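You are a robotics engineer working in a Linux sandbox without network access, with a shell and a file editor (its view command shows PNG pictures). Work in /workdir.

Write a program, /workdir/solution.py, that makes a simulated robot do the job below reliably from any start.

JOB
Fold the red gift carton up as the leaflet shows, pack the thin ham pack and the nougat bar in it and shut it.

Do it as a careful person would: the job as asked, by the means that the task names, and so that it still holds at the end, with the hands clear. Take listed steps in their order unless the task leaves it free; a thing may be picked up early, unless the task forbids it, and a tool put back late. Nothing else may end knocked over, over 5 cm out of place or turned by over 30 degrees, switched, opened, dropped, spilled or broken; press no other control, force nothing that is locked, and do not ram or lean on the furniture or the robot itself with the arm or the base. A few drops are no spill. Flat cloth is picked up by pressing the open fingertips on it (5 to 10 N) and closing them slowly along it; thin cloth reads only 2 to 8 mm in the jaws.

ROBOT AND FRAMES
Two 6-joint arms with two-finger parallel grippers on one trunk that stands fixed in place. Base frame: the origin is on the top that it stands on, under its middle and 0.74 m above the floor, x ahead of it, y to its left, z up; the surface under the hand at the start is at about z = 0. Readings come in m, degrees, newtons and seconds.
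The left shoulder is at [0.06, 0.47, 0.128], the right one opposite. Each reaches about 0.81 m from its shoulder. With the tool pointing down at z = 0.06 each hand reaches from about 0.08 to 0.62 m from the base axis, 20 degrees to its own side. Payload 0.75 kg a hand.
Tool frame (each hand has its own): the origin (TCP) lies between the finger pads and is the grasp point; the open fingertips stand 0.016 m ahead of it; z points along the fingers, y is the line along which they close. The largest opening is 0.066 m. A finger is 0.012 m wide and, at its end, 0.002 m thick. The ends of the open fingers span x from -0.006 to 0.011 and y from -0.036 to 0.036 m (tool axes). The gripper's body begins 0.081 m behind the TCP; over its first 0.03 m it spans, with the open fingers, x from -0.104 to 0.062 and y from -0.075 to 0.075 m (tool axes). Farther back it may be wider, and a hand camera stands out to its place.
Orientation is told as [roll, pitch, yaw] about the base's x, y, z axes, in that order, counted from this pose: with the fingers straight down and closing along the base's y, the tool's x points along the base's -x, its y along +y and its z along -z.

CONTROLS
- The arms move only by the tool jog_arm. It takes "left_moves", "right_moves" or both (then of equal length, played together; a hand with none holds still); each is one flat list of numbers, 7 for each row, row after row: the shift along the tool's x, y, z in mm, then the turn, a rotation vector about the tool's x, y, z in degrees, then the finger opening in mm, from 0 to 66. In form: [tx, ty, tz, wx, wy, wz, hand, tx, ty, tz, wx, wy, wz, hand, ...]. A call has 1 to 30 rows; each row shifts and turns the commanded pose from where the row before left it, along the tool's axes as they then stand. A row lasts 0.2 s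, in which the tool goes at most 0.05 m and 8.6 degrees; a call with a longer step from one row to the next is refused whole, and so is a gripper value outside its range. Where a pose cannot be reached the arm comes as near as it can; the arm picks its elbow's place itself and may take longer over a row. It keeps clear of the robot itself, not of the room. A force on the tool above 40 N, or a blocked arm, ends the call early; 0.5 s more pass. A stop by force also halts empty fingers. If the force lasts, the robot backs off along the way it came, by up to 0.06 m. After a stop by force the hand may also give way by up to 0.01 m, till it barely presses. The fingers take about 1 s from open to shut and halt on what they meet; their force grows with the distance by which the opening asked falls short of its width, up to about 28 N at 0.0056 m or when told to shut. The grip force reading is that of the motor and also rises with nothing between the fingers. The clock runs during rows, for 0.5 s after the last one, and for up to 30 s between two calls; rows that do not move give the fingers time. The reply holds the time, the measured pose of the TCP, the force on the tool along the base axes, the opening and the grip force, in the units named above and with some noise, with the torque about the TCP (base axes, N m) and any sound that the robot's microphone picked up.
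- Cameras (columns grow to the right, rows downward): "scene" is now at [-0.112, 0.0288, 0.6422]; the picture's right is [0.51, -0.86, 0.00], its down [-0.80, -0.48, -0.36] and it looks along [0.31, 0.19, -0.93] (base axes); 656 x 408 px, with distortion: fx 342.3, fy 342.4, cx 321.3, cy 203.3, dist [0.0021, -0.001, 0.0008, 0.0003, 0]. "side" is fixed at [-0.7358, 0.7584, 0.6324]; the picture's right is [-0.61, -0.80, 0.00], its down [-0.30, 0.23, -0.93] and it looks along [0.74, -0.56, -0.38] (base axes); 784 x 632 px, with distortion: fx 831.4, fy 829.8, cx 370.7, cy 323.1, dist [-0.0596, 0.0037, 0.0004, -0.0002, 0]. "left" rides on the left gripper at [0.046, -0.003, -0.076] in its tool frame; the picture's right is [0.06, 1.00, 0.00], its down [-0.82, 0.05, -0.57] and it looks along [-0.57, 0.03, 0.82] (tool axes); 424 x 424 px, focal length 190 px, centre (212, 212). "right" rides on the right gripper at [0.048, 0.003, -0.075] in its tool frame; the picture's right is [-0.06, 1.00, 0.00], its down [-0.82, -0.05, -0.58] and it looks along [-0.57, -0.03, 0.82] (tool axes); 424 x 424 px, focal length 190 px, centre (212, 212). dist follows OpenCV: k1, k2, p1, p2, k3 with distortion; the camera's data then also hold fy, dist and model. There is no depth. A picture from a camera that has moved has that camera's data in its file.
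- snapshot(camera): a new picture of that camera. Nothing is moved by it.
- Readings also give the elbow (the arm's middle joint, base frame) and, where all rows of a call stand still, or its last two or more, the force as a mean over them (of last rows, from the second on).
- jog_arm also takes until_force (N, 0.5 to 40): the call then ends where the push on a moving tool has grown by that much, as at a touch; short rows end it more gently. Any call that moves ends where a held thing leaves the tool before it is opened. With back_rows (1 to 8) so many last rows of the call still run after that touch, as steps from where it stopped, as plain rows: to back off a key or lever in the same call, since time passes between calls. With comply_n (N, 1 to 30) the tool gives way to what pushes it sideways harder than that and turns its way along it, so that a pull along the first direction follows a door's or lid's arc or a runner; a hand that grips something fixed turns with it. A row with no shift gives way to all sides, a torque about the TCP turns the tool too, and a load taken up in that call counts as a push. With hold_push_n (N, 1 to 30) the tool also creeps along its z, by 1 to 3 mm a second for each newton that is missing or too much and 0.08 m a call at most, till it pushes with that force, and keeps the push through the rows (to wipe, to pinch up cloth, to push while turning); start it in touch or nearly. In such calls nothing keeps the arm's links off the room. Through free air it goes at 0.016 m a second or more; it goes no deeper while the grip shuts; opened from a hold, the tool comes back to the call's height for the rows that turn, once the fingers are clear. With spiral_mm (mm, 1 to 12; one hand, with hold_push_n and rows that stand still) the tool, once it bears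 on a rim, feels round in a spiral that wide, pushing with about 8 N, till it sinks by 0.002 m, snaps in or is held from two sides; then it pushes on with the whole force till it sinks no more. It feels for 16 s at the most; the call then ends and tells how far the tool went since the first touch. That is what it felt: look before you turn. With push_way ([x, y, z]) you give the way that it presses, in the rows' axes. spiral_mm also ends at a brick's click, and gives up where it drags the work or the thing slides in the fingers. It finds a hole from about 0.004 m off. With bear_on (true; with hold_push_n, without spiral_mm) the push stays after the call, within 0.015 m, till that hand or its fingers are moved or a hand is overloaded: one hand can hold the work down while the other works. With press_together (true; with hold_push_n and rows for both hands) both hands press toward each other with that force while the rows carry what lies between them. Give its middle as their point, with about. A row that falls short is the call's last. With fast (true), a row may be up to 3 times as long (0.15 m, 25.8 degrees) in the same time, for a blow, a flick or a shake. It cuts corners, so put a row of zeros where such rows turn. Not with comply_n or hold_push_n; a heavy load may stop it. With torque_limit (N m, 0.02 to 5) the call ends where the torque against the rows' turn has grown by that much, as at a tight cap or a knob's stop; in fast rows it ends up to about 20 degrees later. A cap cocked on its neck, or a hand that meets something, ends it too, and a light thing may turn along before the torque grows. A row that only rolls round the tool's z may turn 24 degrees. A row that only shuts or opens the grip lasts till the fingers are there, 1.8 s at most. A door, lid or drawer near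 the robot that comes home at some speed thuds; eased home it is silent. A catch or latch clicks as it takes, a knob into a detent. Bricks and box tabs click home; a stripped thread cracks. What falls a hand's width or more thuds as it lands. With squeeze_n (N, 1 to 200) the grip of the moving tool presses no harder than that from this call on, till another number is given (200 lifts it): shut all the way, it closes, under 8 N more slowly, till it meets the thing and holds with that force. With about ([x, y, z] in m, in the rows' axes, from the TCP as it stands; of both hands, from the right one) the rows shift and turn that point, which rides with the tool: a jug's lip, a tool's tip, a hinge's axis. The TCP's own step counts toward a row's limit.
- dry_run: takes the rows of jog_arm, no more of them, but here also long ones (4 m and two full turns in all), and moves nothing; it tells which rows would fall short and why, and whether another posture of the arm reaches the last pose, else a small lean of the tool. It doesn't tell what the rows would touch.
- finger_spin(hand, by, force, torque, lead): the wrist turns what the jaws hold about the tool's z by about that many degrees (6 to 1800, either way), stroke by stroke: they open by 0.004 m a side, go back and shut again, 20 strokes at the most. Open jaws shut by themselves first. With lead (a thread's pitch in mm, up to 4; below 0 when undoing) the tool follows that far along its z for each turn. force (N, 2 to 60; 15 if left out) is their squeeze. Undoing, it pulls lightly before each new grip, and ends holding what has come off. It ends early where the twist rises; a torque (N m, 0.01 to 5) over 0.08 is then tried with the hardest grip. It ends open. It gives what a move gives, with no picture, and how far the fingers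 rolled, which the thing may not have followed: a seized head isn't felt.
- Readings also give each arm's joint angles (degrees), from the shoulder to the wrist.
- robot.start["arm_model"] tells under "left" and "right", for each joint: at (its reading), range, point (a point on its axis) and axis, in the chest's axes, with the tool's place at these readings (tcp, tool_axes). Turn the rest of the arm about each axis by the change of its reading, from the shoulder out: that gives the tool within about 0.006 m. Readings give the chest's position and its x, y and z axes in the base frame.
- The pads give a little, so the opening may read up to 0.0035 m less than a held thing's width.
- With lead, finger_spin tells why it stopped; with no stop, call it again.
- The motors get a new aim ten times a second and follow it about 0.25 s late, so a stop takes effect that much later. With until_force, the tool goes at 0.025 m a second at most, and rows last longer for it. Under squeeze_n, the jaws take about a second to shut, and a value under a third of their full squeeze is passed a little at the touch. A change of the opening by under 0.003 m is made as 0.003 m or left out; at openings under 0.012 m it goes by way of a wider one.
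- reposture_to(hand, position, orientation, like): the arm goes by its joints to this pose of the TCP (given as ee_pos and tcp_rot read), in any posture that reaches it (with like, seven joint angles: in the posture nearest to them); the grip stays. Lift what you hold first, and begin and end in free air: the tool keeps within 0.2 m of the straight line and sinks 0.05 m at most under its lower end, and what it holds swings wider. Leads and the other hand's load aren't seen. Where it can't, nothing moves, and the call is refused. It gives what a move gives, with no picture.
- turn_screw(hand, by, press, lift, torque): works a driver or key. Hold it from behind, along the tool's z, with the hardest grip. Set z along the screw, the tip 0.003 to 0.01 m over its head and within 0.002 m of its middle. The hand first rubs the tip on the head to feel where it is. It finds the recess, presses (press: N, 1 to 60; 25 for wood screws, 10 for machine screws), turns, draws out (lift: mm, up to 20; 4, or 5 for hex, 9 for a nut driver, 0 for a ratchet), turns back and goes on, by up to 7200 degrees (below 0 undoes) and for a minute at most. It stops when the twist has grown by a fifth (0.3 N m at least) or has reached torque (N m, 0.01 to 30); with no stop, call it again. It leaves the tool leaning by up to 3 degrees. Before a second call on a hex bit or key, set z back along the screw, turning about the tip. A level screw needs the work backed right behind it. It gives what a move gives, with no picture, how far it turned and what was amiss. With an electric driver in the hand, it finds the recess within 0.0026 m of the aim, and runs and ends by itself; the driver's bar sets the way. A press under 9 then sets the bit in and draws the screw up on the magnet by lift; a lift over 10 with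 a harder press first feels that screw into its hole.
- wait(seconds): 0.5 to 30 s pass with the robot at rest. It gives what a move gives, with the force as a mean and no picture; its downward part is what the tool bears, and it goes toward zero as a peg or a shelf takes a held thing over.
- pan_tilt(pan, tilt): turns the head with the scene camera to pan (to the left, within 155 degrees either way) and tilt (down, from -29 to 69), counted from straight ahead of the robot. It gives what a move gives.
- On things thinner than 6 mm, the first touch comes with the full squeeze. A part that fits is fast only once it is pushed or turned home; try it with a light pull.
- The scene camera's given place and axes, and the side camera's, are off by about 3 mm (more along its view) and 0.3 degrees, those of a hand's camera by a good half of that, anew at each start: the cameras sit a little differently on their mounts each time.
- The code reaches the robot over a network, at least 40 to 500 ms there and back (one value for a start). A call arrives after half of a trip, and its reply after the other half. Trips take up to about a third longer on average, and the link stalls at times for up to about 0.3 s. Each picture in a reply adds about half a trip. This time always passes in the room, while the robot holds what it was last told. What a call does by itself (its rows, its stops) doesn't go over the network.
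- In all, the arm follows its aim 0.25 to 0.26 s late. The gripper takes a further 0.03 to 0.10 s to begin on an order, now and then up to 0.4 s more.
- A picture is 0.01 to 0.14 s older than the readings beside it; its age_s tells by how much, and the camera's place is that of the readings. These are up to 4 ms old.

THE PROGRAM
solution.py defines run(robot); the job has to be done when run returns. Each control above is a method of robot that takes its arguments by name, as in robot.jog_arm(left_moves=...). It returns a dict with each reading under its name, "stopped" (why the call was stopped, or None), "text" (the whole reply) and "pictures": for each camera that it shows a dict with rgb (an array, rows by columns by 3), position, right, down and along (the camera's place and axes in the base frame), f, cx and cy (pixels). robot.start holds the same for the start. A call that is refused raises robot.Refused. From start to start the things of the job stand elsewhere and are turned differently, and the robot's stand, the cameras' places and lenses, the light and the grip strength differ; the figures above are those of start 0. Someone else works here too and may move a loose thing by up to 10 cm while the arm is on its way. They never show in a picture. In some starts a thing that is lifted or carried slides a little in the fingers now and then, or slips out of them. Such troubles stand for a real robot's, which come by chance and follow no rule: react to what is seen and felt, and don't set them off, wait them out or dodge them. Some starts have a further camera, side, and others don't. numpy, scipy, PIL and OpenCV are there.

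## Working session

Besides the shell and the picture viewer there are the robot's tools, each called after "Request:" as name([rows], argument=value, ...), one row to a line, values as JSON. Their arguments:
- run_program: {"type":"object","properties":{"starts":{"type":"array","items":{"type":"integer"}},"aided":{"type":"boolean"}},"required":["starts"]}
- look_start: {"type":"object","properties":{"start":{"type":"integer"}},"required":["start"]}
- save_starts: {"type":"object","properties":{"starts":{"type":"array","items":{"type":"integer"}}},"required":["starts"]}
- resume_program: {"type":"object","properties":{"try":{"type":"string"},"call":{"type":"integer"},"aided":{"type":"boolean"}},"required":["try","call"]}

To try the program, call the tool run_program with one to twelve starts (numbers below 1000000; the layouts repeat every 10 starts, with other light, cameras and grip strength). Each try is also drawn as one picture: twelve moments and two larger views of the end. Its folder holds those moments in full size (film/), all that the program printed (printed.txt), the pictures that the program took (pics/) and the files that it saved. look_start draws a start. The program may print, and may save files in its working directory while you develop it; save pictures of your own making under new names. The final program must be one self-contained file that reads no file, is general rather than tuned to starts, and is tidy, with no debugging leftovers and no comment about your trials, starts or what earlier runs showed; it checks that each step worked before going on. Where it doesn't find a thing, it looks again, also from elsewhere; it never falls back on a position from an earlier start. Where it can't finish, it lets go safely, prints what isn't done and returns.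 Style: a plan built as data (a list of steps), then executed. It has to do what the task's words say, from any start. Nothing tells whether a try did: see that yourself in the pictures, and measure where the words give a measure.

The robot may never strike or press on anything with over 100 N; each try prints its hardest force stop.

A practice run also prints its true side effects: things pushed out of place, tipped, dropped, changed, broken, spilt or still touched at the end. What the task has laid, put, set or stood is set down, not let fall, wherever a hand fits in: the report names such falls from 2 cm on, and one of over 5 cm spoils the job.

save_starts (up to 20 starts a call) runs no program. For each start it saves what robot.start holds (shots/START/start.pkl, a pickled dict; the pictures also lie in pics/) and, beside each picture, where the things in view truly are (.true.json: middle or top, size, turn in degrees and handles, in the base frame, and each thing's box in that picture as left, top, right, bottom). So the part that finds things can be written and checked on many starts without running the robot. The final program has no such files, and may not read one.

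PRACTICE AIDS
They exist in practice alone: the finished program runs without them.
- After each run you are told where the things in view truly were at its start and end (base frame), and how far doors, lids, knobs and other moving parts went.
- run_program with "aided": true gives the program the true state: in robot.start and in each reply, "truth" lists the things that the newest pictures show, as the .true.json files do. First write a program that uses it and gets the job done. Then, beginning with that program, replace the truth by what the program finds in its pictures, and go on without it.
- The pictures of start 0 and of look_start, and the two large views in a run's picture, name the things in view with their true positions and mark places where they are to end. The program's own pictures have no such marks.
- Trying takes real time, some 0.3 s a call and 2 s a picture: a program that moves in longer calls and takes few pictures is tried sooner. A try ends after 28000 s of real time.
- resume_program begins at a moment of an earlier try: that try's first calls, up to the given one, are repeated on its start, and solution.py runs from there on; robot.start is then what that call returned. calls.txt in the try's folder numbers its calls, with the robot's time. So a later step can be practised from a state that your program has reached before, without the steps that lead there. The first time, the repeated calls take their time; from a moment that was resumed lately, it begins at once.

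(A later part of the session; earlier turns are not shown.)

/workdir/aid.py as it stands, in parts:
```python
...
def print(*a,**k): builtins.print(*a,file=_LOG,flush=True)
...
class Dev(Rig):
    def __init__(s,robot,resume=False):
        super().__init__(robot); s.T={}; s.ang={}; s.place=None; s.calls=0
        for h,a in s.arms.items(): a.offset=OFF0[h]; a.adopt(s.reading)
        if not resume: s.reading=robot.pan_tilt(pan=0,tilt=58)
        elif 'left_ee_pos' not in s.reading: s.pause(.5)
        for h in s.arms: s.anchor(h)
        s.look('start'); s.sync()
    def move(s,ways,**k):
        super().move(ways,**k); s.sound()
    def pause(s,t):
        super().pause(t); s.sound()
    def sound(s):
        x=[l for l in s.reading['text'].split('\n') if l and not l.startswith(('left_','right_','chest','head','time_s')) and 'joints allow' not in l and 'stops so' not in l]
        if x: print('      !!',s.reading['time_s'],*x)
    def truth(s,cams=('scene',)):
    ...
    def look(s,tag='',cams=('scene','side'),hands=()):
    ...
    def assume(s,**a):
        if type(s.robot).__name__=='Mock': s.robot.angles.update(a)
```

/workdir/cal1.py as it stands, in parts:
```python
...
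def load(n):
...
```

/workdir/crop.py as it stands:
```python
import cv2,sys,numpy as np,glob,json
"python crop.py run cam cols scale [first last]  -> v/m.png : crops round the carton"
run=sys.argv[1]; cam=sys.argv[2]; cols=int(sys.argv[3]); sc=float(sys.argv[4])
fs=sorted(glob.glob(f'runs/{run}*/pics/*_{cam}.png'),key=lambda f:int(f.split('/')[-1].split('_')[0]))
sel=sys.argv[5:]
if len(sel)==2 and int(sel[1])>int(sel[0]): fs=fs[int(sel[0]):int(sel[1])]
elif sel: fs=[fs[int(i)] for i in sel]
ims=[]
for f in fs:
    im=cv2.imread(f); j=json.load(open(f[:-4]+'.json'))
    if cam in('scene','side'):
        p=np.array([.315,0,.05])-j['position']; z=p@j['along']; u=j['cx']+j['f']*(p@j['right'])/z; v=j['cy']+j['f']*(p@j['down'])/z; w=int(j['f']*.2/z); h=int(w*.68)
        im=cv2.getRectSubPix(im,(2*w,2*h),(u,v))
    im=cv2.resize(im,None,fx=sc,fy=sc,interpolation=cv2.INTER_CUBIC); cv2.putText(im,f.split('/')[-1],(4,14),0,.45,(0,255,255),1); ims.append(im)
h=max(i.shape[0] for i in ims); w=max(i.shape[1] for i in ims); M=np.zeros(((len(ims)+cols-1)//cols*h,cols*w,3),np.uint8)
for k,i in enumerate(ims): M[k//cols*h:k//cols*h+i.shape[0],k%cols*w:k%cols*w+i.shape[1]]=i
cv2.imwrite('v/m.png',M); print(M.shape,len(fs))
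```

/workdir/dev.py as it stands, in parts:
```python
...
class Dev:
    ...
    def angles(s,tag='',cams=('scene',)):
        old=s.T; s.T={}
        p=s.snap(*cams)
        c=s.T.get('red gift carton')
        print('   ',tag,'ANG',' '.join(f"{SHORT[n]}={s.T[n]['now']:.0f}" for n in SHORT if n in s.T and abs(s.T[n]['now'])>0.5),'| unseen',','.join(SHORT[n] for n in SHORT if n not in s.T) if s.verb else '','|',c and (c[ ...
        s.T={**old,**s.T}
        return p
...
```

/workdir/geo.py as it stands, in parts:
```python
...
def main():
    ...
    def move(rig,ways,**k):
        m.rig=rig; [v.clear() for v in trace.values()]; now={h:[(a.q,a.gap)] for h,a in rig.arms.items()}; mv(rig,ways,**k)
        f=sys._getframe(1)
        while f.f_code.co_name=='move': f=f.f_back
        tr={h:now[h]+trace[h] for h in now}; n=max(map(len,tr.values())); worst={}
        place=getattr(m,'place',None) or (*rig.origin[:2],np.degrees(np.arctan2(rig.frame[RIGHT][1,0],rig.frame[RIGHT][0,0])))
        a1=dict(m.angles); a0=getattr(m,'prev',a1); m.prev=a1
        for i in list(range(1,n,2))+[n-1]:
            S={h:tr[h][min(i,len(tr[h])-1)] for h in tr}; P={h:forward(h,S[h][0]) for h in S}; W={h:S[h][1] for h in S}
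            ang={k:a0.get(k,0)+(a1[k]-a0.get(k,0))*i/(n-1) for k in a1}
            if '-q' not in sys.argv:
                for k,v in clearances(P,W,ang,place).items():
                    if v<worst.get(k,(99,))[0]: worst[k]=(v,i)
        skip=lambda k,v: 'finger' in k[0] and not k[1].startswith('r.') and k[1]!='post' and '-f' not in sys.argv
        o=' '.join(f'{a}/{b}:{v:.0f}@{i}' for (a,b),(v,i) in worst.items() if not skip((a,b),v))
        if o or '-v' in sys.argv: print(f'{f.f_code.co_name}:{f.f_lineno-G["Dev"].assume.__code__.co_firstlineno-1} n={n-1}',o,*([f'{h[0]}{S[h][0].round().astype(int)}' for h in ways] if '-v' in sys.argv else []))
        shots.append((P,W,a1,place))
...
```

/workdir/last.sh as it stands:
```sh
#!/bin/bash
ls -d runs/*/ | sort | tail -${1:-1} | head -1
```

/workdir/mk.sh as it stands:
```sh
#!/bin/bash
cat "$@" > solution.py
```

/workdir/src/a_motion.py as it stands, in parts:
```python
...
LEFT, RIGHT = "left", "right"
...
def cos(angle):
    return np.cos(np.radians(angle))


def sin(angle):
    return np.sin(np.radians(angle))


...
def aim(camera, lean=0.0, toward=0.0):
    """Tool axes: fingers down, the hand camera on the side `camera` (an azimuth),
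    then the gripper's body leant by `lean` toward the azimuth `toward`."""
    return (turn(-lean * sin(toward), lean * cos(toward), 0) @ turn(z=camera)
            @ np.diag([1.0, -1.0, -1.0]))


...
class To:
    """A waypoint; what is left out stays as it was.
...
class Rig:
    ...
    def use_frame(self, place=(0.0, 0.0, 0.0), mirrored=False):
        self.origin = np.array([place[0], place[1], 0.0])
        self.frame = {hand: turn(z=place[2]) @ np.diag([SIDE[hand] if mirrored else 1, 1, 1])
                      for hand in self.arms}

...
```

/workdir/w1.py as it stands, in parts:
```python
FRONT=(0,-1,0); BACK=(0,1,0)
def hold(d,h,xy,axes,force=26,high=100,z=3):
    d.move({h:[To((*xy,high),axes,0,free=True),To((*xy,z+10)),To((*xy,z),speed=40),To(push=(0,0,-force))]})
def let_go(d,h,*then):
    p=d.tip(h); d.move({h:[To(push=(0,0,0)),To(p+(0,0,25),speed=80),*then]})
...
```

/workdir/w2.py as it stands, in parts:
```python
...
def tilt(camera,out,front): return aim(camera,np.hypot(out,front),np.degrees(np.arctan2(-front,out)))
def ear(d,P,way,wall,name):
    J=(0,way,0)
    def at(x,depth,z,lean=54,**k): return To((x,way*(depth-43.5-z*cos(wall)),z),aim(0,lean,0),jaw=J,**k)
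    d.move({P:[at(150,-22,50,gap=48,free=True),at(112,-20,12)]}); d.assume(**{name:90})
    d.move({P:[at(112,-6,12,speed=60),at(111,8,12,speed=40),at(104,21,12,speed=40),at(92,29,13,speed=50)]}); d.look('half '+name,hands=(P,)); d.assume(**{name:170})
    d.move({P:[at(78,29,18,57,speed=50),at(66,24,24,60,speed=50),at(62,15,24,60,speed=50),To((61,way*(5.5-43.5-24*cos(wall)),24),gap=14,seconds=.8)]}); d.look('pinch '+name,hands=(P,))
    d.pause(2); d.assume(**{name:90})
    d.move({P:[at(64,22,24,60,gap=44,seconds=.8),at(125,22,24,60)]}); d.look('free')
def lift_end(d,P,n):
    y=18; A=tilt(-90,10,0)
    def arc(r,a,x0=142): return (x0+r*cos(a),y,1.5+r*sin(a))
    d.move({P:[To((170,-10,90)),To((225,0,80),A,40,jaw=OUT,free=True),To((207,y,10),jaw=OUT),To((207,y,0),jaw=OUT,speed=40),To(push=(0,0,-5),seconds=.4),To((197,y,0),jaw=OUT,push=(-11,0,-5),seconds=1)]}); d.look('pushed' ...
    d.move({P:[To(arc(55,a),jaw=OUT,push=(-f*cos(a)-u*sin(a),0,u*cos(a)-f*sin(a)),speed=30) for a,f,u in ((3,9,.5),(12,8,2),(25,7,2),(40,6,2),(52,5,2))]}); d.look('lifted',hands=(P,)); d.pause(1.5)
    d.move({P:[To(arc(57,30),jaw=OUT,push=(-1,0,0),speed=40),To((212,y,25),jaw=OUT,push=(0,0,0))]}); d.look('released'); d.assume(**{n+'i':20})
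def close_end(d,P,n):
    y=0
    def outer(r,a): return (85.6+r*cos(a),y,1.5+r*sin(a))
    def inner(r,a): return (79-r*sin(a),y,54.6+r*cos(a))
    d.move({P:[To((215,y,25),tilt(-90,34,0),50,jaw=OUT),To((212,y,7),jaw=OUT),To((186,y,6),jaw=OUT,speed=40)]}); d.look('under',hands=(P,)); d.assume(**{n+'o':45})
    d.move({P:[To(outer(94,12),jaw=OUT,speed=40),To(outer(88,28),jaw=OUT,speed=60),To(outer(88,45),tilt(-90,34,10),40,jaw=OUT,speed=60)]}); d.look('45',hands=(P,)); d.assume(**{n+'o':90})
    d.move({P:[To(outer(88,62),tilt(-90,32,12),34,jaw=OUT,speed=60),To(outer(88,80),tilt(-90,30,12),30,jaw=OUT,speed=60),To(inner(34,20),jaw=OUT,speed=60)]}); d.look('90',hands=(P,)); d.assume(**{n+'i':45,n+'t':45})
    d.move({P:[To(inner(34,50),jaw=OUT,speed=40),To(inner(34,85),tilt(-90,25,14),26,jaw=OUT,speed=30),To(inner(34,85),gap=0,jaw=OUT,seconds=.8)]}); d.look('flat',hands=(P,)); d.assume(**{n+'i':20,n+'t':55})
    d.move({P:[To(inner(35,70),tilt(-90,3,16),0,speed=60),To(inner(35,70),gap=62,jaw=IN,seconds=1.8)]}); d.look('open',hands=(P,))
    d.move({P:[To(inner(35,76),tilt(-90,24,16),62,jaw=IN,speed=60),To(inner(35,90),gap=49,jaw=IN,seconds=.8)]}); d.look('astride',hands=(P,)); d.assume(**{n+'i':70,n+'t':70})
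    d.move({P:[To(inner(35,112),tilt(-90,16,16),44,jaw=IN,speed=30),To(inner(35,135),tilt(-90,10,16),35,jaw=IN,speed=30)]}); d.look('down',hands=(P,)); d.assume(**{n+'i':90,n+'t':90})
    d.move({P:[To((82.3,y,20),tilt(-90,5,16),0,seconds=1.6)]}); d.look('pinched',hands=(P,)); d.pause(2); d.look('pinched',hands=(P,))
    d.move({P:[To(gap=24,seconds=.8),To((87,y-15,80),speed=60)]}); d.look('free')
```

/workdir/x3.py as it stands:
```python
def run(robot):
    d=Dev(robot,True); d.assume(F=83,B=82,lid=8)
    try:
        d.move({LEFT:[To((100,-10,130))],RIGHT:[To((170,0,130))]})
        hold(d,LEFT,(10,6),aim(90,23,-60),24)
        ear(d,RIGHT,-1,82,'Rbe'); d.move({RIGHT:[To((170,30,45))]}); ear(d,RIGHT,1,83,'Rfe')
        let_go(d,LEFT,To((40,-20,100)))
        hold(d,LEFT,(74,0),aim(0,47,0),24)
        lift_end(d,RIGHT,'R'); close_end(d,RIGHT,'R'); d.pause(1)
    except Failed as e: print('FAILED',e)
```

View /workdir/v/m.png

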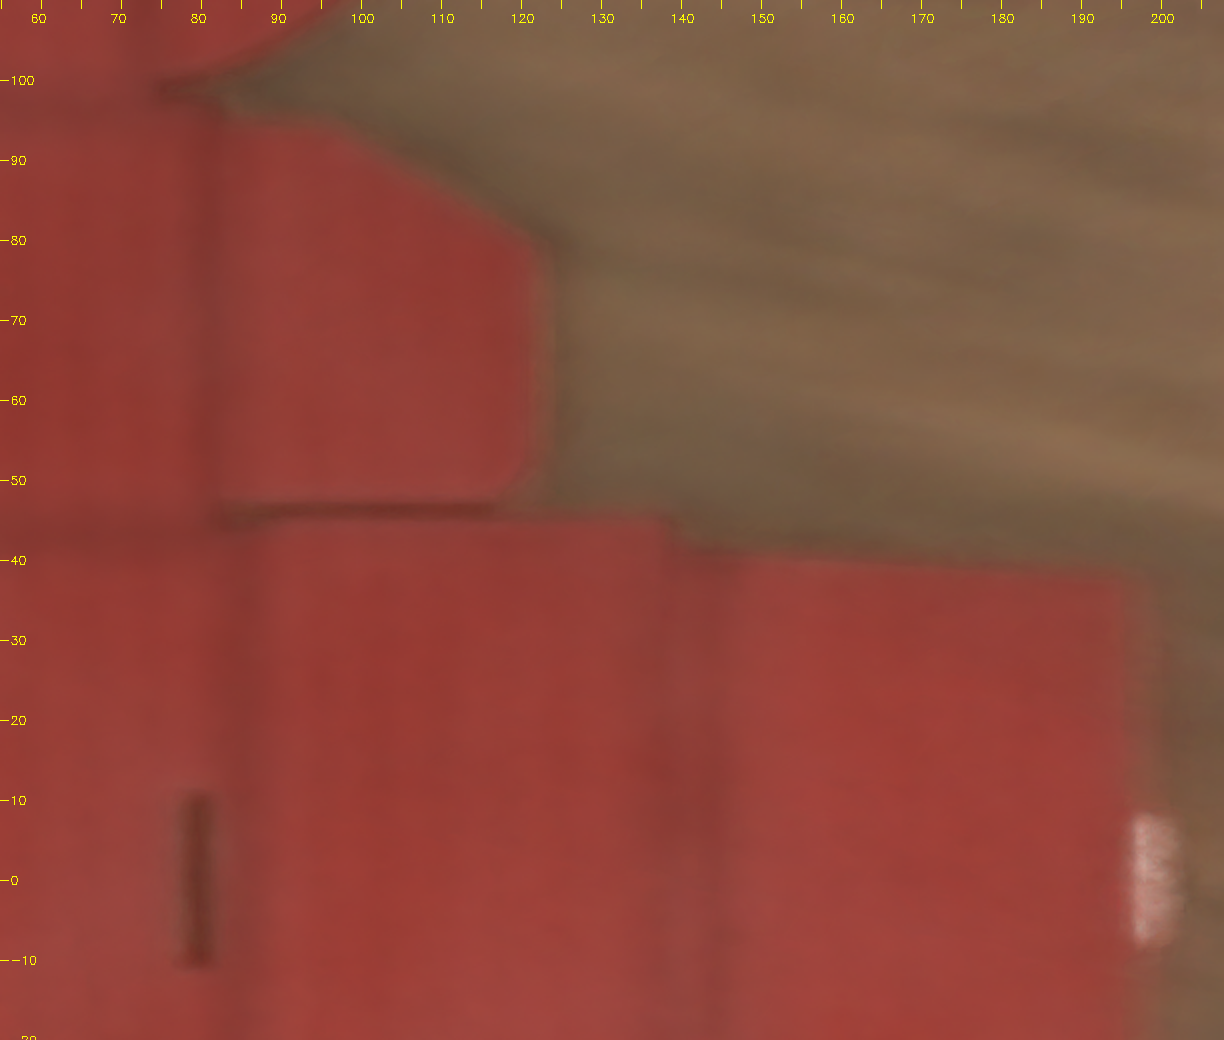

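```bash
cd /workdir
python - <<'EOF'
s=open('aid.py').read()
s=s.replace("""        if not resume: s.reading""","""        s.states={}
        if resume and 'STATE' in globals():
            import base64; arms,s.place,s.ang=pickle.loads(base64.b64decode(STATE))
            if type(robot).__name__=='Mock': robot.angles.update(s.ang); robot.rig=s; robot.cmd={h:arms[h]['sent'] for h in arms}; robot.q={h:arms[h]['q'] for h in arms}
            for h in arms: vars(s.arms[h]).update(arms[h])
            s.use_frame(s.place,True); return
        if not resume: s.reading""")
s=s.replace("""    def sound(s):
""","""    def sound(s):
        s.states[s.reading['time_s']]=pickle.dumps(({h:dict(vars(a)) for h,a in s.arms.items()},s.place,s.ang)); pickle.dump(s.states,open('states.pkl','wb'))
""")
open('aid.py','w').write(s)
open('res.py','w').write('''import sys,pickle,glob,base64
d=glob.glob(f'runs/{sys.argv[1]}*')[0]; t=[float(l.split()[1]) for l in open(d+'/calls.txt') if l.split()[0]==sys.argv[2]][0]
S=pickle.load(open(d+'/states.pkl','rb')); k=min(S,key=lambda k:abs(k-t)); assert abs(k-t)<.2,(k,t)
print(f'STATE={base64.b64encode(S[k])!r}')
''')
s=open('w2.py').read()
a=s.index("    d.move({P:[To(inner(35,112)")
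s=s[:a]+'''    d.move({P:[To(inner(37,112),tilt(-90,16,18),46,jaw=IN,speed=30),To(inner(41,135),tilt(-90,8,18),40,jaw=IN,speed=30),To(inner(44,155),tilt(-90,3,18),29,jaw=IN,speed=30)]}); d.look('down',hands=(P,)); d.assume(**{n+'i':90,n+'t':90})
    d.move({P:[To((82.3,y,14),tilt(-90,0,18),0,seconds=1.6)]}); d.look('pinched',hands=(P,)); print(d.reading.keys())
    d.move({P:[To(push=(0,0,-8),seconds=1)]}); d.look('pressed',hands=(P,))
    d.move({P:[To(push=(0,0,0)),To(gap=28,seconds=.8),To((82.3,y-20,80),speed=60)]}); d.look('free')
'''
open('w2.py','w').write(s)
EOF
./mk.sh src/a_motion.py aid.py w1.py w2.py x3.py && python geo.py 0 | grep close_end
```

```text
close_end:62 n=9 l.rail/Lw:7@1
close_end:63 n=8 l.rail/Lw:7@1
close_end:64 n=8 l.rail/Lw:7@1
close_end:65 n=11 l.rail/Lw:7@1 r.dummy/tuck:7@7
close_end:66 n=13 l.rail/Lw:7@1 r.dummy/tuck:7@1
close_end:67 n=7 l.rail/Lw:7@1
close_end:68 n=8 l.rail/Lw:7@1 r.dummy/tuck:-1@8 r.dummy/lid:7@8
close_end:69 n=8 l.rail/Lw:7@1 r.dummy/lid:7@8 r.dummy/tuck:-1@1
close_end:70 n=5 l.rail/Lw:7@1 r.dummy/lid:7@1 r.dummy/tuck:-1@1
close_end:71 n=12 l.rail/Lw:7@1 r.dummy/lid:7@1 r.dummy/tuck:-1@1
```

Request:
resume_program(try="032_start0", call=75, aided=true)

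```text
start 0: the program ran to its end; ended at 245 s after 73 calls; force stops 0; side effects: gift is still touched; picture: runs/037_start0/film.png
truly, at the start (base frame, m): red gift carton middle [0.316, 0.006, 0.002], turned -80.0 degrees; thin ham pack middle [0.217, 0.285, 0.009], turned -9.0 degrees; red gift carton inside top [0.32, 0.006, 0.003], turned -80.0 degrees; nougat bar middle [0.104, -0.055, 0.008], turned 67.0 degrees; red gift carton right outer wall middle [0.336, -0.105, 0.002], turned to -0.0 degrees (shut 90.0, open 0.0); red gift carton right wall top middle [0.341, -0.135, 0.002], turned to -0.0 degrees (shut 90.0, open 0.0); red gift carton right inner wall middle [0.346, -0.163, 0.002], turned to -0.0 degrees (shut 90.0, open 0.0); red gift carton right back ear middle [0.401, -0.082, 0.002], turned to 0.0 degrees (shut 90.0, open 0.0); red gift carton right front ear middle [0.267, -0.106, 0.002], turned to -0.0 degrees (shut 90.0, open 0.0); red gift carton back wall middle [0.385, 0.018, 0.002], turned to -0.0 degrees (shut 90.0, open 0.0); red gift carton front wall middle [0.247, -0.007, 0.002], turned to 0.0 degrees (shut 90.0, open 0.0); gift box leaflet middle [0.626, 0.24, 0.133], turned -75.0 degrees; red gift carton right lid wing middle [0.469, -0.062, 0.002], turned to 0.0 degrees (shut 90.0, open 0.0); red gift carton lid middle [0.452, 0.03, 0.002], turned to -0.0 degrees (shut 90.0, open 0.0); red gift carton left inner wall middle [0.286, 0.174, 0.002], turned to -0.0 degrees (shut 90.0, open 0.0); red gift carton left lid wing middle [0.435, 0.122, 0.002], turned to 0.0 degrees (shut 90.0, open 0.0)
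truly, at the end (base frame, m): red gift carton middle [0.317, 0.003, 0.002], turned -80.0 degrees; thin ham pack middle [0.217, 0.285, 0.009], turned -9.0 degrees; red gift carton inside top [0.321, 0.003, 0.003], turned -80.0 degrees; nougat bar middle [0.104, -0.055, 0.008], turned 67.0 degrees; red gift carton left outer wall middle [0.298, 0.113, 0.002], turned to 0.8 degrees (shut 90.0, open 0.0); red gift carton right wall top middle [0.332, -0.079, 0.056], turned to 72.0 degrees (shut 90.0, open 0.0); red gift carton left front ear middle [0.252, 0.093, 0.026], turned to -0.3 degrees (shut 90.0, open 0.0); red gift carton left back ear middle [0.348, 0.11, 0.026], turned to -1.1 degrees (shut 90.0, open 0.0); red gift carton left wall top middle [0.293, 0.143, 0.002], turned to -0.2 degrees (shut 90.0, open 0.0); red gift carton right front ear middle [0.302, -0.084, 0.03], turned to 89.3 degrees (shut 90.0, open 0.0); red gift carton right inner wall middle [0.331, -0.075, 0.031], turned to 106.9 degrees (shut 90.0, open 0.0); red gift carton right outer wall middle [0.332, -0.082, 0.028], turned to 89.6 degrees (shut 90.0, open 0.0); red gift carton right lid wing middle [0.392, -0.079, 0.095], turned to 1.2 degrees (shut 90.0, open 0.0); red gift carton right back ear middle [0.362, -0.074, 0.03], turned to 89.3 degrees (shut 90.0, open 0.0); red gift carton left inner wall middle [0.288, 0.171, 0.003], turned to 0.8 degrees (shut 90.0, open 0.0); red gift carton left lid wing middle [0.36, 0.105, 0.095], turned to 0.1 degrees (shut 90.0, open 0.0)
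truly, parts that move: red gift carton right outer wall turns from 90 (shut) to 0 (open) degrees: -0 at the start, -0 to 90.4 on the way, 89.6 at the end; red gift carton right wall top turns from 90 (shut) to 0 (open) degrees: -0 at the start, -0 to 81.5 on the way, 72 at the end; red gift carton right inner wall turns from 90 (shut) to 0 (open) degrees: -0 at the start, -0 to 108.7 on the way, 106.9 at the end; red gift carton right back ear turns from 90 (shut) to 0 (open) degrees: 0 at the start, -1.2 to 155.1 on the way, 89.3 at the end; red gift carton right front ear turns from 90 (shut) to 0 (open) degrees: -0 at the start, -0.4 to 155.4 on the way, 89.3 at the end; red gift carton back wall turns from 90 (shut) to 0 (open) degrees: -0 at the start, -0 to 85.9 on the way, 77.9 at the end; red gift carton front wall turns from 90 (shut) to 0 (open) degrees: 0 at the start, 0 to 87 on the way, 77.8 at the end; red gift carton right lid wing turns from 90 (shut) to 0 (open) degrees: 0 at the start, 0 to 1.3 on the way, 1.2 at the end
```

```bash
cd /workdir && tail -12 $(./last.sh)log.txt; tail -22 $(./last.sh)calls.txt | grep -v snap
```

```text
released [208.3] Ro=1 Rt=14 Ri=6 moved[0.2 1.  0. ]
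under [211.7] moved[0.2 1.  0. ] |r e[ 1.2  0.4 -2.3] F[ 2.7 -2.2  0.6] w50.5
45 [214.8] Lo=1 Ro=26 Rt=28 Ri=13 moved[0.2 1.  0. ] |r e[ 2.   0.8 -1.1] F[-1.2  3.9 -2.8] w40.3
90 [218.0] Rfe=89 Rbe=89 Ro=88 Rt=25 Ri=12 moved[0.2 1.  0. ] |r e[ 1.5  1.2 -1.5] F[ 3.5 -4.6 -0.2] w29.6
flat [221.8] Rfe=88 Rbe=88 Ro=86 Rt=78 Ri=16 moved[0.2 1.  0. ] |r e[-1.1  1.4  1.4] F[-4.2  3.5  0.6] w0.0
open [225.9] Ro=82 Rt=76 Ri=13 moved[1.2 0.8 0. ] |r e[-0.9 -0.1 -0.5] F[-3.9  3.3  0.8] w62.3
astride [228.9] Rfe=90 Rbe=90 Ro=90 Rt=78 moved[1.2 0.8 0. ] |r e[-1.8  2.2  2.3] F[ 2.8 -0.9  2.2] w48.6
down [232.1] Rt=82 Ri=73 moved[1.2 0.8 0. ] |r e[-2.3  0.   0.9] F[ 2.3 -2.6  1.7] w29.3
pinched [235.3] lid=5 Rt=72 Ri=109 moved[0.2 1.  0. ] |r e[ 0.1  0.9 -0.4] F[ 4.5 -2.5  1.2] w8.7
dict_keys(['stopped', 'text', 'time_s', 'left_ee_pos', 'left_tcp_rot', 'left_wrist_force', 'left_wrist_torque', 'left_gripper_width', 'left_gripper_force', 'left_joint angles', 'left_elbow', 'right_ee_pos', 'right_tcp_rot', 'right_wrist_force', 'right_wrist_torque', 'right_gripper_width', 'right_gripper_force', 'right_joint angles', 'right_elbow', "right joints allow a turn about the tool's z of", 'chest position', 'chest axes', 'head pan, tilt', 'truth', 'pictures'])
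pressed [237.9] moved[0.2 1.  0. ] |r e[ 0.1  0.8 -0.5] F[ 4.5 -2.6 10.1] w8.7
free [242.1] Ri=107 moved[0.2 1.  0. ]
127 221.8 s jog_arm
130 225.9 s jog_arm
133 228.9 s jog_arm
136 232.1 s jog_arm
139 235.3 s jog_arm
142 237.9 s jog_arm
145 242.1 s jog_arm
148 244.7 s wait
```

```bash
cd /workdir && python res.py 037 148 > r.py && cat > x4.py <<'EOF'
def run(robot):
    d=Dev(robot,True)
    try:
        d.pause(5); d.look('waited'); d.move({RIGHT:[To((230,-40,120))]})
        let_go(d,LEFT,To((100,-20,110))); d.look('let go')
        d.move({LEFT:[To((-25,-25,62),aim(-20,12,-40),66,free=True)]}); d.look('see',cams=('left','scene'))
        d.move({LEFT:[To((100,-20,150),aim(0,30,0),66,free=True)]})
        d.move({RIGHT:[To((80,-12,90),tilt(-90,0,16),0),To((80,0,66)),To((80,0,57),speed=30)]})
        for f in (5,10,15,22,28):
            d.move({RIGHT:[To(push=(0,0,-f),seconds=.6)]}); d.look(f'top {f}',cams=('scene',),hands=(RIGHT,))
        d.move({RIGHT:[To(push=(0,0,0)),To((230,-40,120))]}); d.look('free')
        d.move({LEFT:[To((-25,-25,62),aim(-20,12,-40),66,free=True)]}); d.look('see',cams=('left','scene'))
    except Failed as e: print('FAILED',e)
EOF
./mk.sh src/a_motion.py aid.py r.py x4.py; sed -n 1,5p w1.py > w0.py;  head -2 w2.py >> w0.py; cat w0.py; ./mk.sh src/a_motion.py aid.py r.py w1.py w2.py x4.py; python geo.py 0
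```

```text
FRONT=(0,-1,0); BACK=(0,1,0)
def hold(d,h,xy,axes,force=26,high=100,z=3):
    d.move({h:[To((*xy,high),axes,0,free=True),To((*xy,z+10)),To((*xy,z),speed=40),To(push=(0,0,-force))]})
def let_go(d,h,*then):
    p=d.tip(h); d.move({h:[To(push=(0,0,0)),To(p+(0,0,25),speed=80),*then]})
OUT=(1,0,0); IN=(-1,0,0)
def tilt(camera,out,front): return aim(camera,np.hypot(out,front),np.degrees(np.arctan2(-front,out)))
run:76 n=6 l.rail/Lw:6@1
let_go:6 n=10 l.rail/Lw:1@5
run:80 n=10 r.dummy/tuck:7@10
run:82 n=3 r.dummy/tuck:7@1
run:82 n=3 r.dummy/tuck:7@1
run:82 n=3 r.dummy/tuck:7@1
run:82 n=3 r.dummy/tuck:7@1
run:82 n=3 r.dummy/tuck:7@1
run:83 n=11 r.dummy/tuck:7@1
mock ok 14 calls 46 s
```

Request:
resume_program(try="037_start0", call=148, aided=true)

```text
start 0: the program ran to its end; ended at 293 s after 29 calls; force stops 0; side effects: gift front is still touched; gift flap is still touched; picture: runs/038_start0/film.png
truly, at the start (base frame, m): red gift carton middle [0.316, 0.006, 0.002], turned -80.0 degrees; thin ham pack middle [0.217, 0.285, 0.009], turned -9.0 degrees; red gift carton inside top [0.32, 0.006, 0.003], turned -80.0 degrees; nougat bar middle [0.104, -0.055, 0.008], turned 67.0 degrees; red gift carton right outer wall middle [0.336, -0.105, 0.002], turned to -0.0 degrees (shut 90.0, open 0.0); red gift carton right wall top middle [0.341, -0.135, 0.002], turned to -0.0 degrees (shut 90.0, open 0.0); red gift carton right inner wall middle [0.346, -0.163, 0.002], turned to -0.0 degrees (shut 90.0, open 0.0); red gift carton right back ear middle [0.401, -0.082, 0.002], turned to 0.0 degrees (shut 90.0, open 0.0); red gift carton right front ear middle [0.267, -0.106, 0.002], turned to -0.0 degrees (shut 90.0, open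 0.0); red gift carton back wall middle [0.385, 0.018, 0.002], turned to -0.0 degrees (shut 90.0, open 0.0); red gift carton front wall middle [0.247, -0.007, 0.002], turned to 0.0 degrees (shut 90.0, open 0.0); gift box leaflet middle [0.626, 0.24, 0.133], turned -75.0 degrees; red gift carton right lid wing middle [0.469, -0.062, 0.002], turned to 0.0 degrees (shut 90.0, open 0.0); red gift carton lid middle [0.452, 0.03, 0.002], turned to -0.0 degrees (shut 90.0, open 0.0); red gift carton left inner wall middle [0.286, 0.174, 0.002], turned to -0.0 degrees (shut 90.0, open 0.0); red gift carton left lid wing middle [0.435, 0.122, 0.002], turned to 0.0 degrees (shut 90.0, open 0.0)
truly, at the end (base frame, m): red gift carton middle [0.343, -0.044, 0.023], turned -76.0 degrees; thin ham pack middle [0.217, 0.285, 0.009], turned -9.0 degrees; red gift carton inside top [0.347, -0.043, 0.022], turned -76.0 degrees; nougat bar middle [0.104, -0.055, 0.008], turned 67.0 degrees; red gift carton front wall middle [0.318, -0.051, 0.067], turned to 88.5 degrees (shut 90.0, open 0.0); red gift carton left front ear middle [0.293, 0.047, 0.066], turned to -0.3 degrees (shut 90.0, open 0.0); red gift carton tuck flap middle [0.366, -0.039, 0.145], turned to 8.4 degrees (shut 90.0, open 0.0); red gift carton lid middle [0.392, -0.032, 0.086], turned to 52.7 degrees (shut 90.0, open 0.0); red gift carton left lid wing middle [0.369, 0.058, 0.086], turned to 0.1 degrees (shut 90.0, open 0.0); red gift carton left outer wall middle [0.316, 0.065, 0.024], turned to 3.4 degrees (shut 90.0, open 0.0); red gift carton back wall middle [0.393, -0.032, 0.024], turned to 87.7 degrees (shut 90.0, open 0.0); red gift carton right front ear middle [0.353, -0.127, 0.057], turned to 89.3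 degrees (shut 90.0, open 0.0); red gift carton right inner wall middle [0.374, -0.118, 0.046], turned to 84.2 degrees (shut 90.0, open 0.0); red gift carton right wall top middle [0.388, -0.119, 0.068], turned to 95.0 degrees (shut 90.0, open 0.0); red gift carton right outer wall middle [0.376, -0.125, 0.046], turned to 89.5 degrees (shut 90.0, open 0.0); red gift carton left back ear middle [0.368, 0.066, 0.023], turned to -1.0 degrees (shut 90.0, open 0.0)
truly, parts that move: red gift carton right outer wall turns from 90 (shut) to 0 (open) degrees: -0 at the start, -0 to 90.4 on the way, 89.5 at the end; red gift carton right wall top turns from 90 (shut) to 0 (open) degrees: -0 at the start, -0 to 95.5 on the way, 95 at the end; red gift carton right inner wall turns from 90 (shut) to 0 (open) degrees: -0 at the start, -0 to 108.7 on the way, 84.2 at the end; red gift carton right back ear turns from 90 (shut) to 0 (open) degrees: 0 at the start, -1.2 to 155.1 on the way, 89.3 at the end; red gift carton right front ear turns from 90 (shut) to 0 (open) degrees: -0 at the start, -0.4 to 155.4 on the way, 89.3 at the end; red gift carton back wall turns from 90 (shut) to 0 (open) degrees: -0 at the start, -0 to 88.4 on the way, 87.7 at the end; red gift carton front wall turns from 90 (shut) to 0 (open) degrees: 0 at the start, 0 to 88.5 on the way, 88.5 at the end; red gift carton right lid wing turns from 90 (shut) to 0 (open) degrees: 0 at the start, 0 to 1.3 on the way, 1.2 at the end
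```

```bash
cd /workdir && cat $(./last.sh)log.txt; python crop.py 038 left 2 1.5
```

```text
waited [250.4] Ro=90 moved[1.2 0.8 0. ]
let go [256.0] tuck=0 moved[0.2 1.  0. ]
see [265.0] moved[0.2 1.  0. ]
      !! 275.2 heard: click
top 5 [275.2] F=82 B=83 Rfe=89 Rt=84 Ri=95 moved[0.2 1.  0. ] |r e[-0.1  0.9  0.2] F[ 1.5 -2.4  9.7] w0.0
top 10 [277.0] F=88 B=88 Rt=94 Ri=86 moved[0.2 1.  0. ] |r e[-0.8  1.  -1. ] F[-1.2 -0.8 12.4] w0.0
top 15 [278.8] Rt=95 Ri=84 moved[0.2 1.  0. ] |r e[-0.4  1.1 -1.2] F[-0.3 -0.7 17.8] w0.0
top 22 [280.6] moved[0.2 1.  0. ] |r e[-0.3  1.  -1.3] F[-2.   0.9 24.9] w0.0
top 28 [282.4] moved[0.2 1.  0. ] |r e[ 0.4  0.9 -1.5] F[-0.2  0.2 30.5] w0.0
free [285.7] Lo=-0 moved[ 9.  -0.6  0. ]
see [291.9] B=88 lid=53 tuck=8 Lo=3 moved[51.  18.4  4. ] tilt=29
(636, 1272, 3) 2
```

View /workdir/v/m.png

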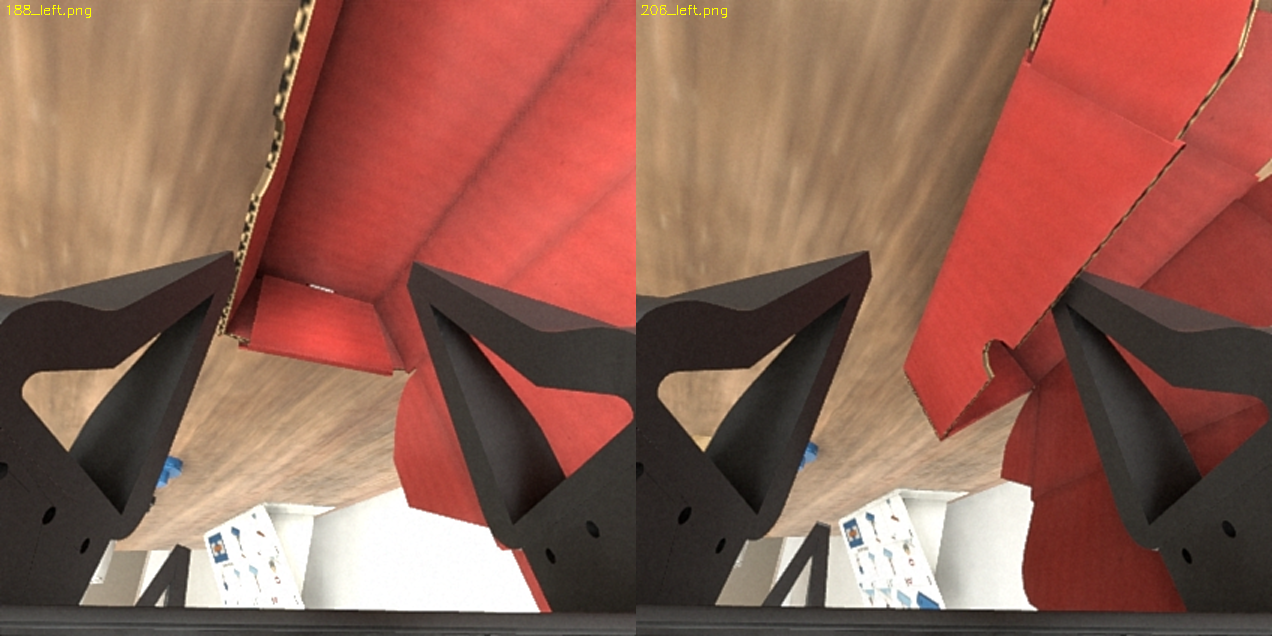

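```bash
cd /workdir
cat > w3.py <<'EOF'
def press_end(d,h,force=24,inward=0):
    d.move({h:[To((105,-15,95),aim(0,62,0),0,free=True),To((74,-5,70)),To((74,-5,59),speed=40),To(push=(0,0,-force))]})
    if inward: d.move({h:[To(push=(-inward,0,-force))]})
def centre(d,h): hold(d,h,(12,6),aim(90,23,-60),24,110)
def wing(d,P,name,y0=44):
    def at(x,depth,**k): return To((x,y0-depth,106),aim(0,68,0),jaw=FRONT,**k)
    d.move({P:[To((170,20,110),aim(0,68,0),48,free=True),at(150,-22),at(108,-20)]}); d.assume(**{name:90})
    d.move({P:[at(108,-6,speed=60),at(106,12,speed=40),at(98,27,speed=40),at(84,35,speed=50)]}); d.look('half '+name,hands=(P,)); d.assume(**{name:170})
    d.move({P:[at(68,33,speed=50),at(56,26,speed=50),at(52,16,speed=50),To((51,y0-5.5,106),gap=14,seconds=.8)]}); d.look('pinch '+name,hands=(P,))
    d.pause(4); d.assume(**{name:90})
    d.move({P:[at(56,24,gap=44,seconds=.8),at(125,24)]}); d.look('free')
def lid_back(d,P):
    def at(a,r=105,x=35,**k): return To((x,44-r*sin(a),54.5+r*cos(a)),aim(0,55,0),0,**k)
    d.move({P:[To((130,10,175),aim(0,55,0),0),at(18)]}); 
    for a in (0,-20,-40,-58):
        d.assume(lid=a-3); d.move({P:[at(a+10,speed=60),at(a,speed=60)]}); d.look(f'lid {a}',hands=(P,))
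    d.pause(3); d.assume(lid=-30); d.move({P:[at(-40),at(-20),at(0,125),To((150,20,190))]}); d.look('free')
EOF
cat > x4.py <<'EOF'
def run(robot):
    d=Dev(robot,True)
    try:
        d.move({RIGHT:[To((130,-30,110))]})
        press_end(d,RIGHT,16); d.look('clicked',hands=(RIGHT,)); d.assume(F=88,B=88,Rt=90,Ri=90)
        let_go(d,RIGHT,To((120,-20,110))); let_go(d,LEFT,To((110,-10,100)),To((170,0,130)))
        centre(d,RIGHT)
        ear(d,LEFT,-1,87,'Lbe'); d.move({LEFT:[To((170,30,45))]}); ear(d,LEFT,1,87,'Lfe')
        lift_end(d,LEFT,'L')
        let_go(d,RIGHT,To((20,-10,110)))
        press_end(d,RIGHT,24,3); close_end(d,LEFT,'L')
        d.move({LEFT:[To((130,-30,110))]}); press_end(d,LEFT,16); d.look('clicked',hands=(LEFT,))
        let_go(d,RIGHT,To((120,-20,110))); let_go(d,LEFT,To((150,-10,110))); d.look('ends done'); d.pause(.5)
        centre(d,RIGHT); wing(d,LEFT,'Lw'); d.move({LEFT:[To((150,-30,130))]})
        let_go(d,RIGHT,To((20,-20,110)),To((170,-20,120)))
        centre(d,LEFT); wing(d,RIGHT,'Rw'); lid_back(d,RIGHT)
        let_go(d,LEFT,To((20,-20,110)),To((170,-20,120))); d.look('done'); d.pause(.5)
    except Failed as e: print('FAILED',e)
EOF
./mk.sh src/a_motion.py aid.py r.py w1.py w2.py w3.py x4.py; python geo.py 0
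```

```text
run:93 n=3 l.rail/Lw:6@1
press_end:74 n=32 l.rail/Lw:6@1
let_go:6 n=8 l.rail/Lw:6@1
let_go:6 n=13 l.rail/Lw:1@5
hold:4 n=47 r.rail/tuck:-1@31 r.cam/tuck:3@39 r.cam/lid:6@41 r.rail/Rfe:7@45 r.rail/Ro:7@45 r.rail/Rt:6@43 r.rail/Ri:8@45
ear:48 n=16 r.rail/Rfe:7@1 r.rail/Ro:7@1 r.rail/Rt:6@1 r.rail/Ri:8@1 r.cam/lid:7@1
ear:49 n=8 r.rail/Rfe:7@1 r.rail/Ro:7@1 r.rail/Rt:6@1 r.rail/Ri:8@1 r.cam/lid:7@1 l.cam/Li:8@7
ear:50 n=9 r.rail/Rfe:7@1 r.rail/Ro:7@1 r.rail/Rt:6@1 r.rail/Ri:8@1 r.cam/lid:7@1 l.rail/Lw:7@9
ear:52 n=7 l.rail/Lw:7@1 r.rail/Rfe:7@1 r.rail/Ro:7@1 r.rail/Rt:6@1 r.rail/Ri:8@1 r.cam/lid:7@1
run:97 n=2 r.rail/Rfe:7@1 r.rail/Ro:7@1 r.rail/Rt:6@1 r.rail/Ri:8@1 r.cam/lid:7@1
ear:48 n=17 r.rail/Rfe:7@1 r.rail/Ro:7@1 r.rail/Rt:6@1 r.rail/Ri:8@1 r.cam/lid:7@1
ear:49 n=8 r.rail/Rfe:7@1 r.rail/Ro:7@1 r.rail/Rt:6@1 r.rail/Ri:8@1 r.cam/lid:7@1 l.cam/Li:8@7
ear:50 n=9 r.rail/Rfe:7@1 r.rail/Ro:7@1 r.rail/Rt:6@1 r.rail/Ri:8@1 r.cam/lid:7@1 l.rail/Lw:5@9
ear:52 n=7 l.rail/Lw:6@1 r.rail/Rfe:7@1 r.rail/Ro:7@1 r.rail/Rt:6@1 r.rail/Ri:8@1 r.cam/lid:7@1
lift_end:56 n=53 r.rail/Rfe:7@1 r.rail/Ro:7@1 r.rail/Rt:6@1 r.rail/Ri:8@1 r.cam/lid:7@1 l.rail/Lw:0@53
lift_end:57 n=11 l.rail/Lw:0@1 r.rail/Rfe:7@1 r.rail/Ro:7@1 r.rail/Rt:6@1 r.rail/Ri:8@1 r.cam/lid:7@1
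lift_end:58 n=4 r.rail/Rfe:7@1 r.rail/Ro:7@1 r.rail/Rt:6@1 r.rail/Ri:8@1 r.cam/lid:7@1
let_go:6 n=10 r.rail/Rfe:7@1 r.rail/Ro:7@1 r.rail/Rt:6@1 r.rail/Ri:8@1 r.cam/lid:6@5
press_end:74 n=43 r.rail/tuck:-1@7
close_end:66 n=11 l.dummy/tuck:4@7
close_end:67 n=13 l.dummy/tuck:4@1
close_end:69 n=8 l.dummy/tuck:-1@7 l.dummy/lid:5@8 l.dummy/Lw:7@8
close_end:70 n=8 l.dummy/lid:5@1 l.dummy/tuck:-1@1 l.dummy/Lw:7@8
close_end:71 n=5 l.dummy/lid:5@1 l.dummy/tuck:-1@1 l.dummy/Lw:7@1
close_end:72 n=12 l.dummy/lid:5@3 l.dummy/tuck:-1@9 l.dummy/Lw:7@3
hold:4 n=47 r.rail/tuck:-1@31 r.cam/tuck:3@39 r.cam/lid:6@41 r.rail/Rfe:7@45 r.rail/Ro:7@45 r.rail/Rt:6@43 r.rail/Ri:8@45
wing:79 n=9 r.rail/Rfe:7@1 r.rail/Ro:7@1 r.rail/Rt:6@1 r.rail/Ri:8@1 r.cam/lid:7@1
wing:80 n=10 r.rail/Rfe:7@1 r.rail/Ro:7@1 r.rail/Rt:6@1 r.rail/Ri:8@1 r.cam/lid:7@1
wing:81 n=10 r.rail/Rfe:7@1 r.rail/Ro:7@1 r.rail/Rt:6@1 r.rail/Ri:8@1 r.cam/lid:7@1 l.fingerB/r.rail:7@3
wing:83 n=7 r.rail/Rfe:7@1 r.rail/Ro:7@1 r.rail/Rt:6@1 r.rail/Ri:8@1 r.cam/lid:7@1
run:103 n=4 r.rail/Rfe:7@1 r.rail/Ro:7@1 r.rail/Rt:6@1 r.rail/Ri:8@1 r.cam/lid:7@1
mock ok 51 calls 170 s
```

```bash
cd /workdir && python - <<'EOF'
s=open('w3.py').read()
s=s.replace("To((105,-15,95),aim(0,62,0),0,free=True),","To((130,-50,100)),To((130,-40,100),aim(0,62,0),0,free=True),")
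s=s.replace("def centre(d,h): hold(d,h,(12,6),aim(90,23,-60),24,110)","def centre(d,h): d.move({h:[To((130,-50,100)),To((100,-50,90),aim(90,25,-65),0,free=True),To((12,-15,75)),To((12,5,13)),To((12,5,3),speed=40),To(push=(0,0,-24))]})\ndef uncentre(d,h): let_go(d,h,To((12,-15,75)),To((140,-50,100)))")
open('w3.py','w').write(s)
s=open('x4.py').read()
s=s.replace("let_go(d,RIGHT,To((20,-10,110)))","uncentre(d,RIGHT)").replace("let_go(d,RIGHT,To((20,-20,110)),To((170,-20,120)))","uncentre(d,RIGHT)").replace("let_go(d,LEFT,To((20,-20,110)),To((170,-20,120)))","uncentre(d,LEFT)")
open('x4.py','w').write(s)
s=open('w2.py').read()
s=s.replace("y=18; A=tilt(-90,10,0)","y=-18; A=tilt(-90,10,0)").replace("To((225,0,80),A","To((225,-18,80),A").replace("tilt(-90,3,18)","tilt(-90,3,21)").replace("tilt(-90,0,18)","tilt(-90,0,21)")
open('w2.py','w').write(s)
s=open('geo.py').read()
s=s.replace("if not skip((a,b),v))","if not skip((a,b),v) and (a[0]+'x' in {h[0]+'x' for h in ways} or b.startswith('r.')) and (v<5 or '-a' in sys.argv or b.startswith('r.')))")
open('geo.py','w').write(s)
EOF
./mk.sh src/a_motion.py aid.py r.py w1.py w2.py w3.py x4.py; python geo.py 0
```

```text
let_go:6 n=13 l.rail/Lw:1@5
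close_end:66 n=11 l.dummy/tuck:4@7
close_end:67 n=13 l.dummy/tuck:4@1
close_end:69 n=8 l.dummy/tuck:-1@7
close_end:70 n=8 l.dummy/tuck:-1@1
close_end:71 n=5 l.dummy/tuck:-1@1
close_end:72 n=12 l.dummy/tuck:-1@7
mock ok 69 calls 234 s
```

```bash
cd /workdir && sed -i 's/tilt(-90,3,21)/tilt(-90,5,20)/; s/tilt(-90,0,21)/tilt(-90,3,20)/' w2.py && ./mk.sh src/a_motion.py aid.py r.py w1.py w2.py w3.py x4.py; python geo.py 0
```

```text
let_go:6 n=13 l.rail/Lw:1@5
close_end:66 n=11 l.dummy/tuck:4@7
close_end:67 n=13 l.dummy/tuck:4@1
close_end:69 n=8 l.dummy/tuck:-1@8
close_end:70 n=8 l.dummy/tuck:-1@5
close_end:71 n=5 l.dummy/tuck:-1@1
close_end:72 n=12 l.dummy/tuck:-1@7
mock ok 69 calls 234 s
```

Request:
resume_program(try="037_start0", call=148, aided=true)

```text
start 0: the program ran to its end; ended at 493 s after 137 calls; force stops 0; side effects: none; picture: runs/039_start0/film.png
truly, at the start (base frame, m): red gift carton middle [0.316, 0.006, 0.002], turned -80.0 degrees; thin ham pack middle [0.217, 0.285, 0.009], turned -9.0 degrees; red gift carton inside top [0.32, 0.006, 0.003], turned -80.0 degrees; nougat bar middle [0.104, -0.055, 0.008], turned 67.0 degrees; red gift carton right outer wall middle [0.336, -0.105, 0.002], turned to -0.0 degrees (shut 90.0, open 0.0); red gift carton right wall top middle [0.341, -0.135, 0.002], turned to -0.0 degrees (shut 90.0, open 0.0); red gift carton right inner wall middle [0.346, -0.163, 0.002], turned to -0.0 degrees (shut 90.0, open 0.0); red gift carton right back ear middle [0.401, -0.082, 0.002], turned to 0.0 degrees (shut 90.0, open 0.0); red gift carton right front ear middle [0.267, -0.106, 0.002], turned to -0.0 degrees (shut 90.0, open 0.0); red gift carton back wall middle [0.385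, 0.018, 0.002], turned to -0.0 degrees (shut 90.0, open 0.0); red gift carton front wall middle [0.247, -0.007, 0.002], turned to 0.0 degrees (shut 90.0, open 0.0); gift box leaflet middle [0.626, 0.24, 0.133], turned -75.0 degrees; red gift carton right lid wing middle [0.469, -0.062, 0.002], turned to 0.0 degrees (shut 90.0, open 0.0); red gift carton lid middle [0.452, 0.03, 0.002], turned to -0.0 degrees (shut 90.0, open 0.0); red gift carton left inner wall middle [0.286, 0.174, 0.002], turned to -0.0 degrees (shut 90.0, open 0.0); red gift carton left lid wing middle [0.435, 0.122, 0.002], turned to 0.0 degrees (shut 90.0, open 0.0)
truly, at the end (base frame, m): red gift carton middle [0.307, 0.002, 0.002], turned -84.0 degrees; thin ham pack middle [0.217, 0.285, 0.009], turned -9.0 degrees; red gift carton inside top [0.31, 0.002, 0.003], turned -84.0 degrees; nougat bar middle [0.104, -0.055, 0.008], turned 67.0 degrees; red gift carton left wall top middle [0.297, 0.084, 0.054], turned to 93.3 degrees (shut 90.0, open 0.0); red gift carton left front ear middle [0.272, 0.081, 0.027], turned to 89.3 degrees (shut 90.0, open 0.0); red gift carton left outer wall middle [0.297, 0.087, 0.028], turned to 89.5 degrees (shut 90.0, open 0.0); red gift carton left inner wall middle [0.298, 0.08, 0.028], turned to 85.9 degrees (shut 90.0, open 0.0); red gift carton left lid wing middle [0.348, 0.082, 0.1], turned to 87.8 degrees (shut 90.0, open 0.0); red gift carton right lid wing middle [0.38, -0.084, 0.092], turned to 10.7 degrees (shut 90.0, open 0.0); red gift carton left back ear middle [0.322, 0.087, 0.027], turned to 89.3 degrees (shut 90.0, open 0.0); red gift carton front wall middle [0.263, -0.003, 0.028], turned to 89.1 degrees (shut 90.0, open 0.0); red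 gift carton right wall top middle [0.316, -0.081, 0.054], turned to 92.6 degrees (shut 90.0, open 0.0); red gift carton tuck flap middle [0.407, 0.013, 0.145], turned to -1.5 degrees (shut 90.0, open 0.0); red gift carton lid middle [0.373, 0.009, 0.09], turned to -31.2 degrees (shut 90.0, open 0.0); red gift carton right outer wall middle [0.316, -0.084, 0.028], turned to 89.5 degrees (shut 90.0, open 0.0)
truly, parts that move: red gift carton right outer wall turns from 90 (shut) to 0 (open) degrees: -0 at the start, -0 to 90.5 on the way, 89.5 at the end; red gift carton right wall top turns from 90 (shut) to 0 (open) degrees: -0 at the start, -0 to 95.4 on the way, 92.6 at the end; red gift carton right inner wall turns from 90 (shut) to 0 (open) degrees: -0 at the start, -0 to 106.9 on the way, 86.6 at the end; red gift carton right back ear turns from 90 (shut) to 0 (open) degrees: 0 at the start, 0 to 89.3 on the way, 89.3 at the end; red gift carton right front ear turns from 90 (shut) to 0 (open) degrees: -0 at the start, -0 to 90.2 on the way, 89.3 at the end; red gift carton back wall turns from 90 (shut) to 0 (open) degrees: -0 at the start, -0 to 91.4 on the way, 89.1 at the end; red gift carton front wall turns from 90 (shut) to 0 (open) degrees: 0 at the start, 0 to 89.4 on the way, 89.1 at the end; red gift carton right lid wing turns from 90 (shut) to 0 (open) degrees: 0 at the start, 0 to 26.2 on the way, 10.7 at the end
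```

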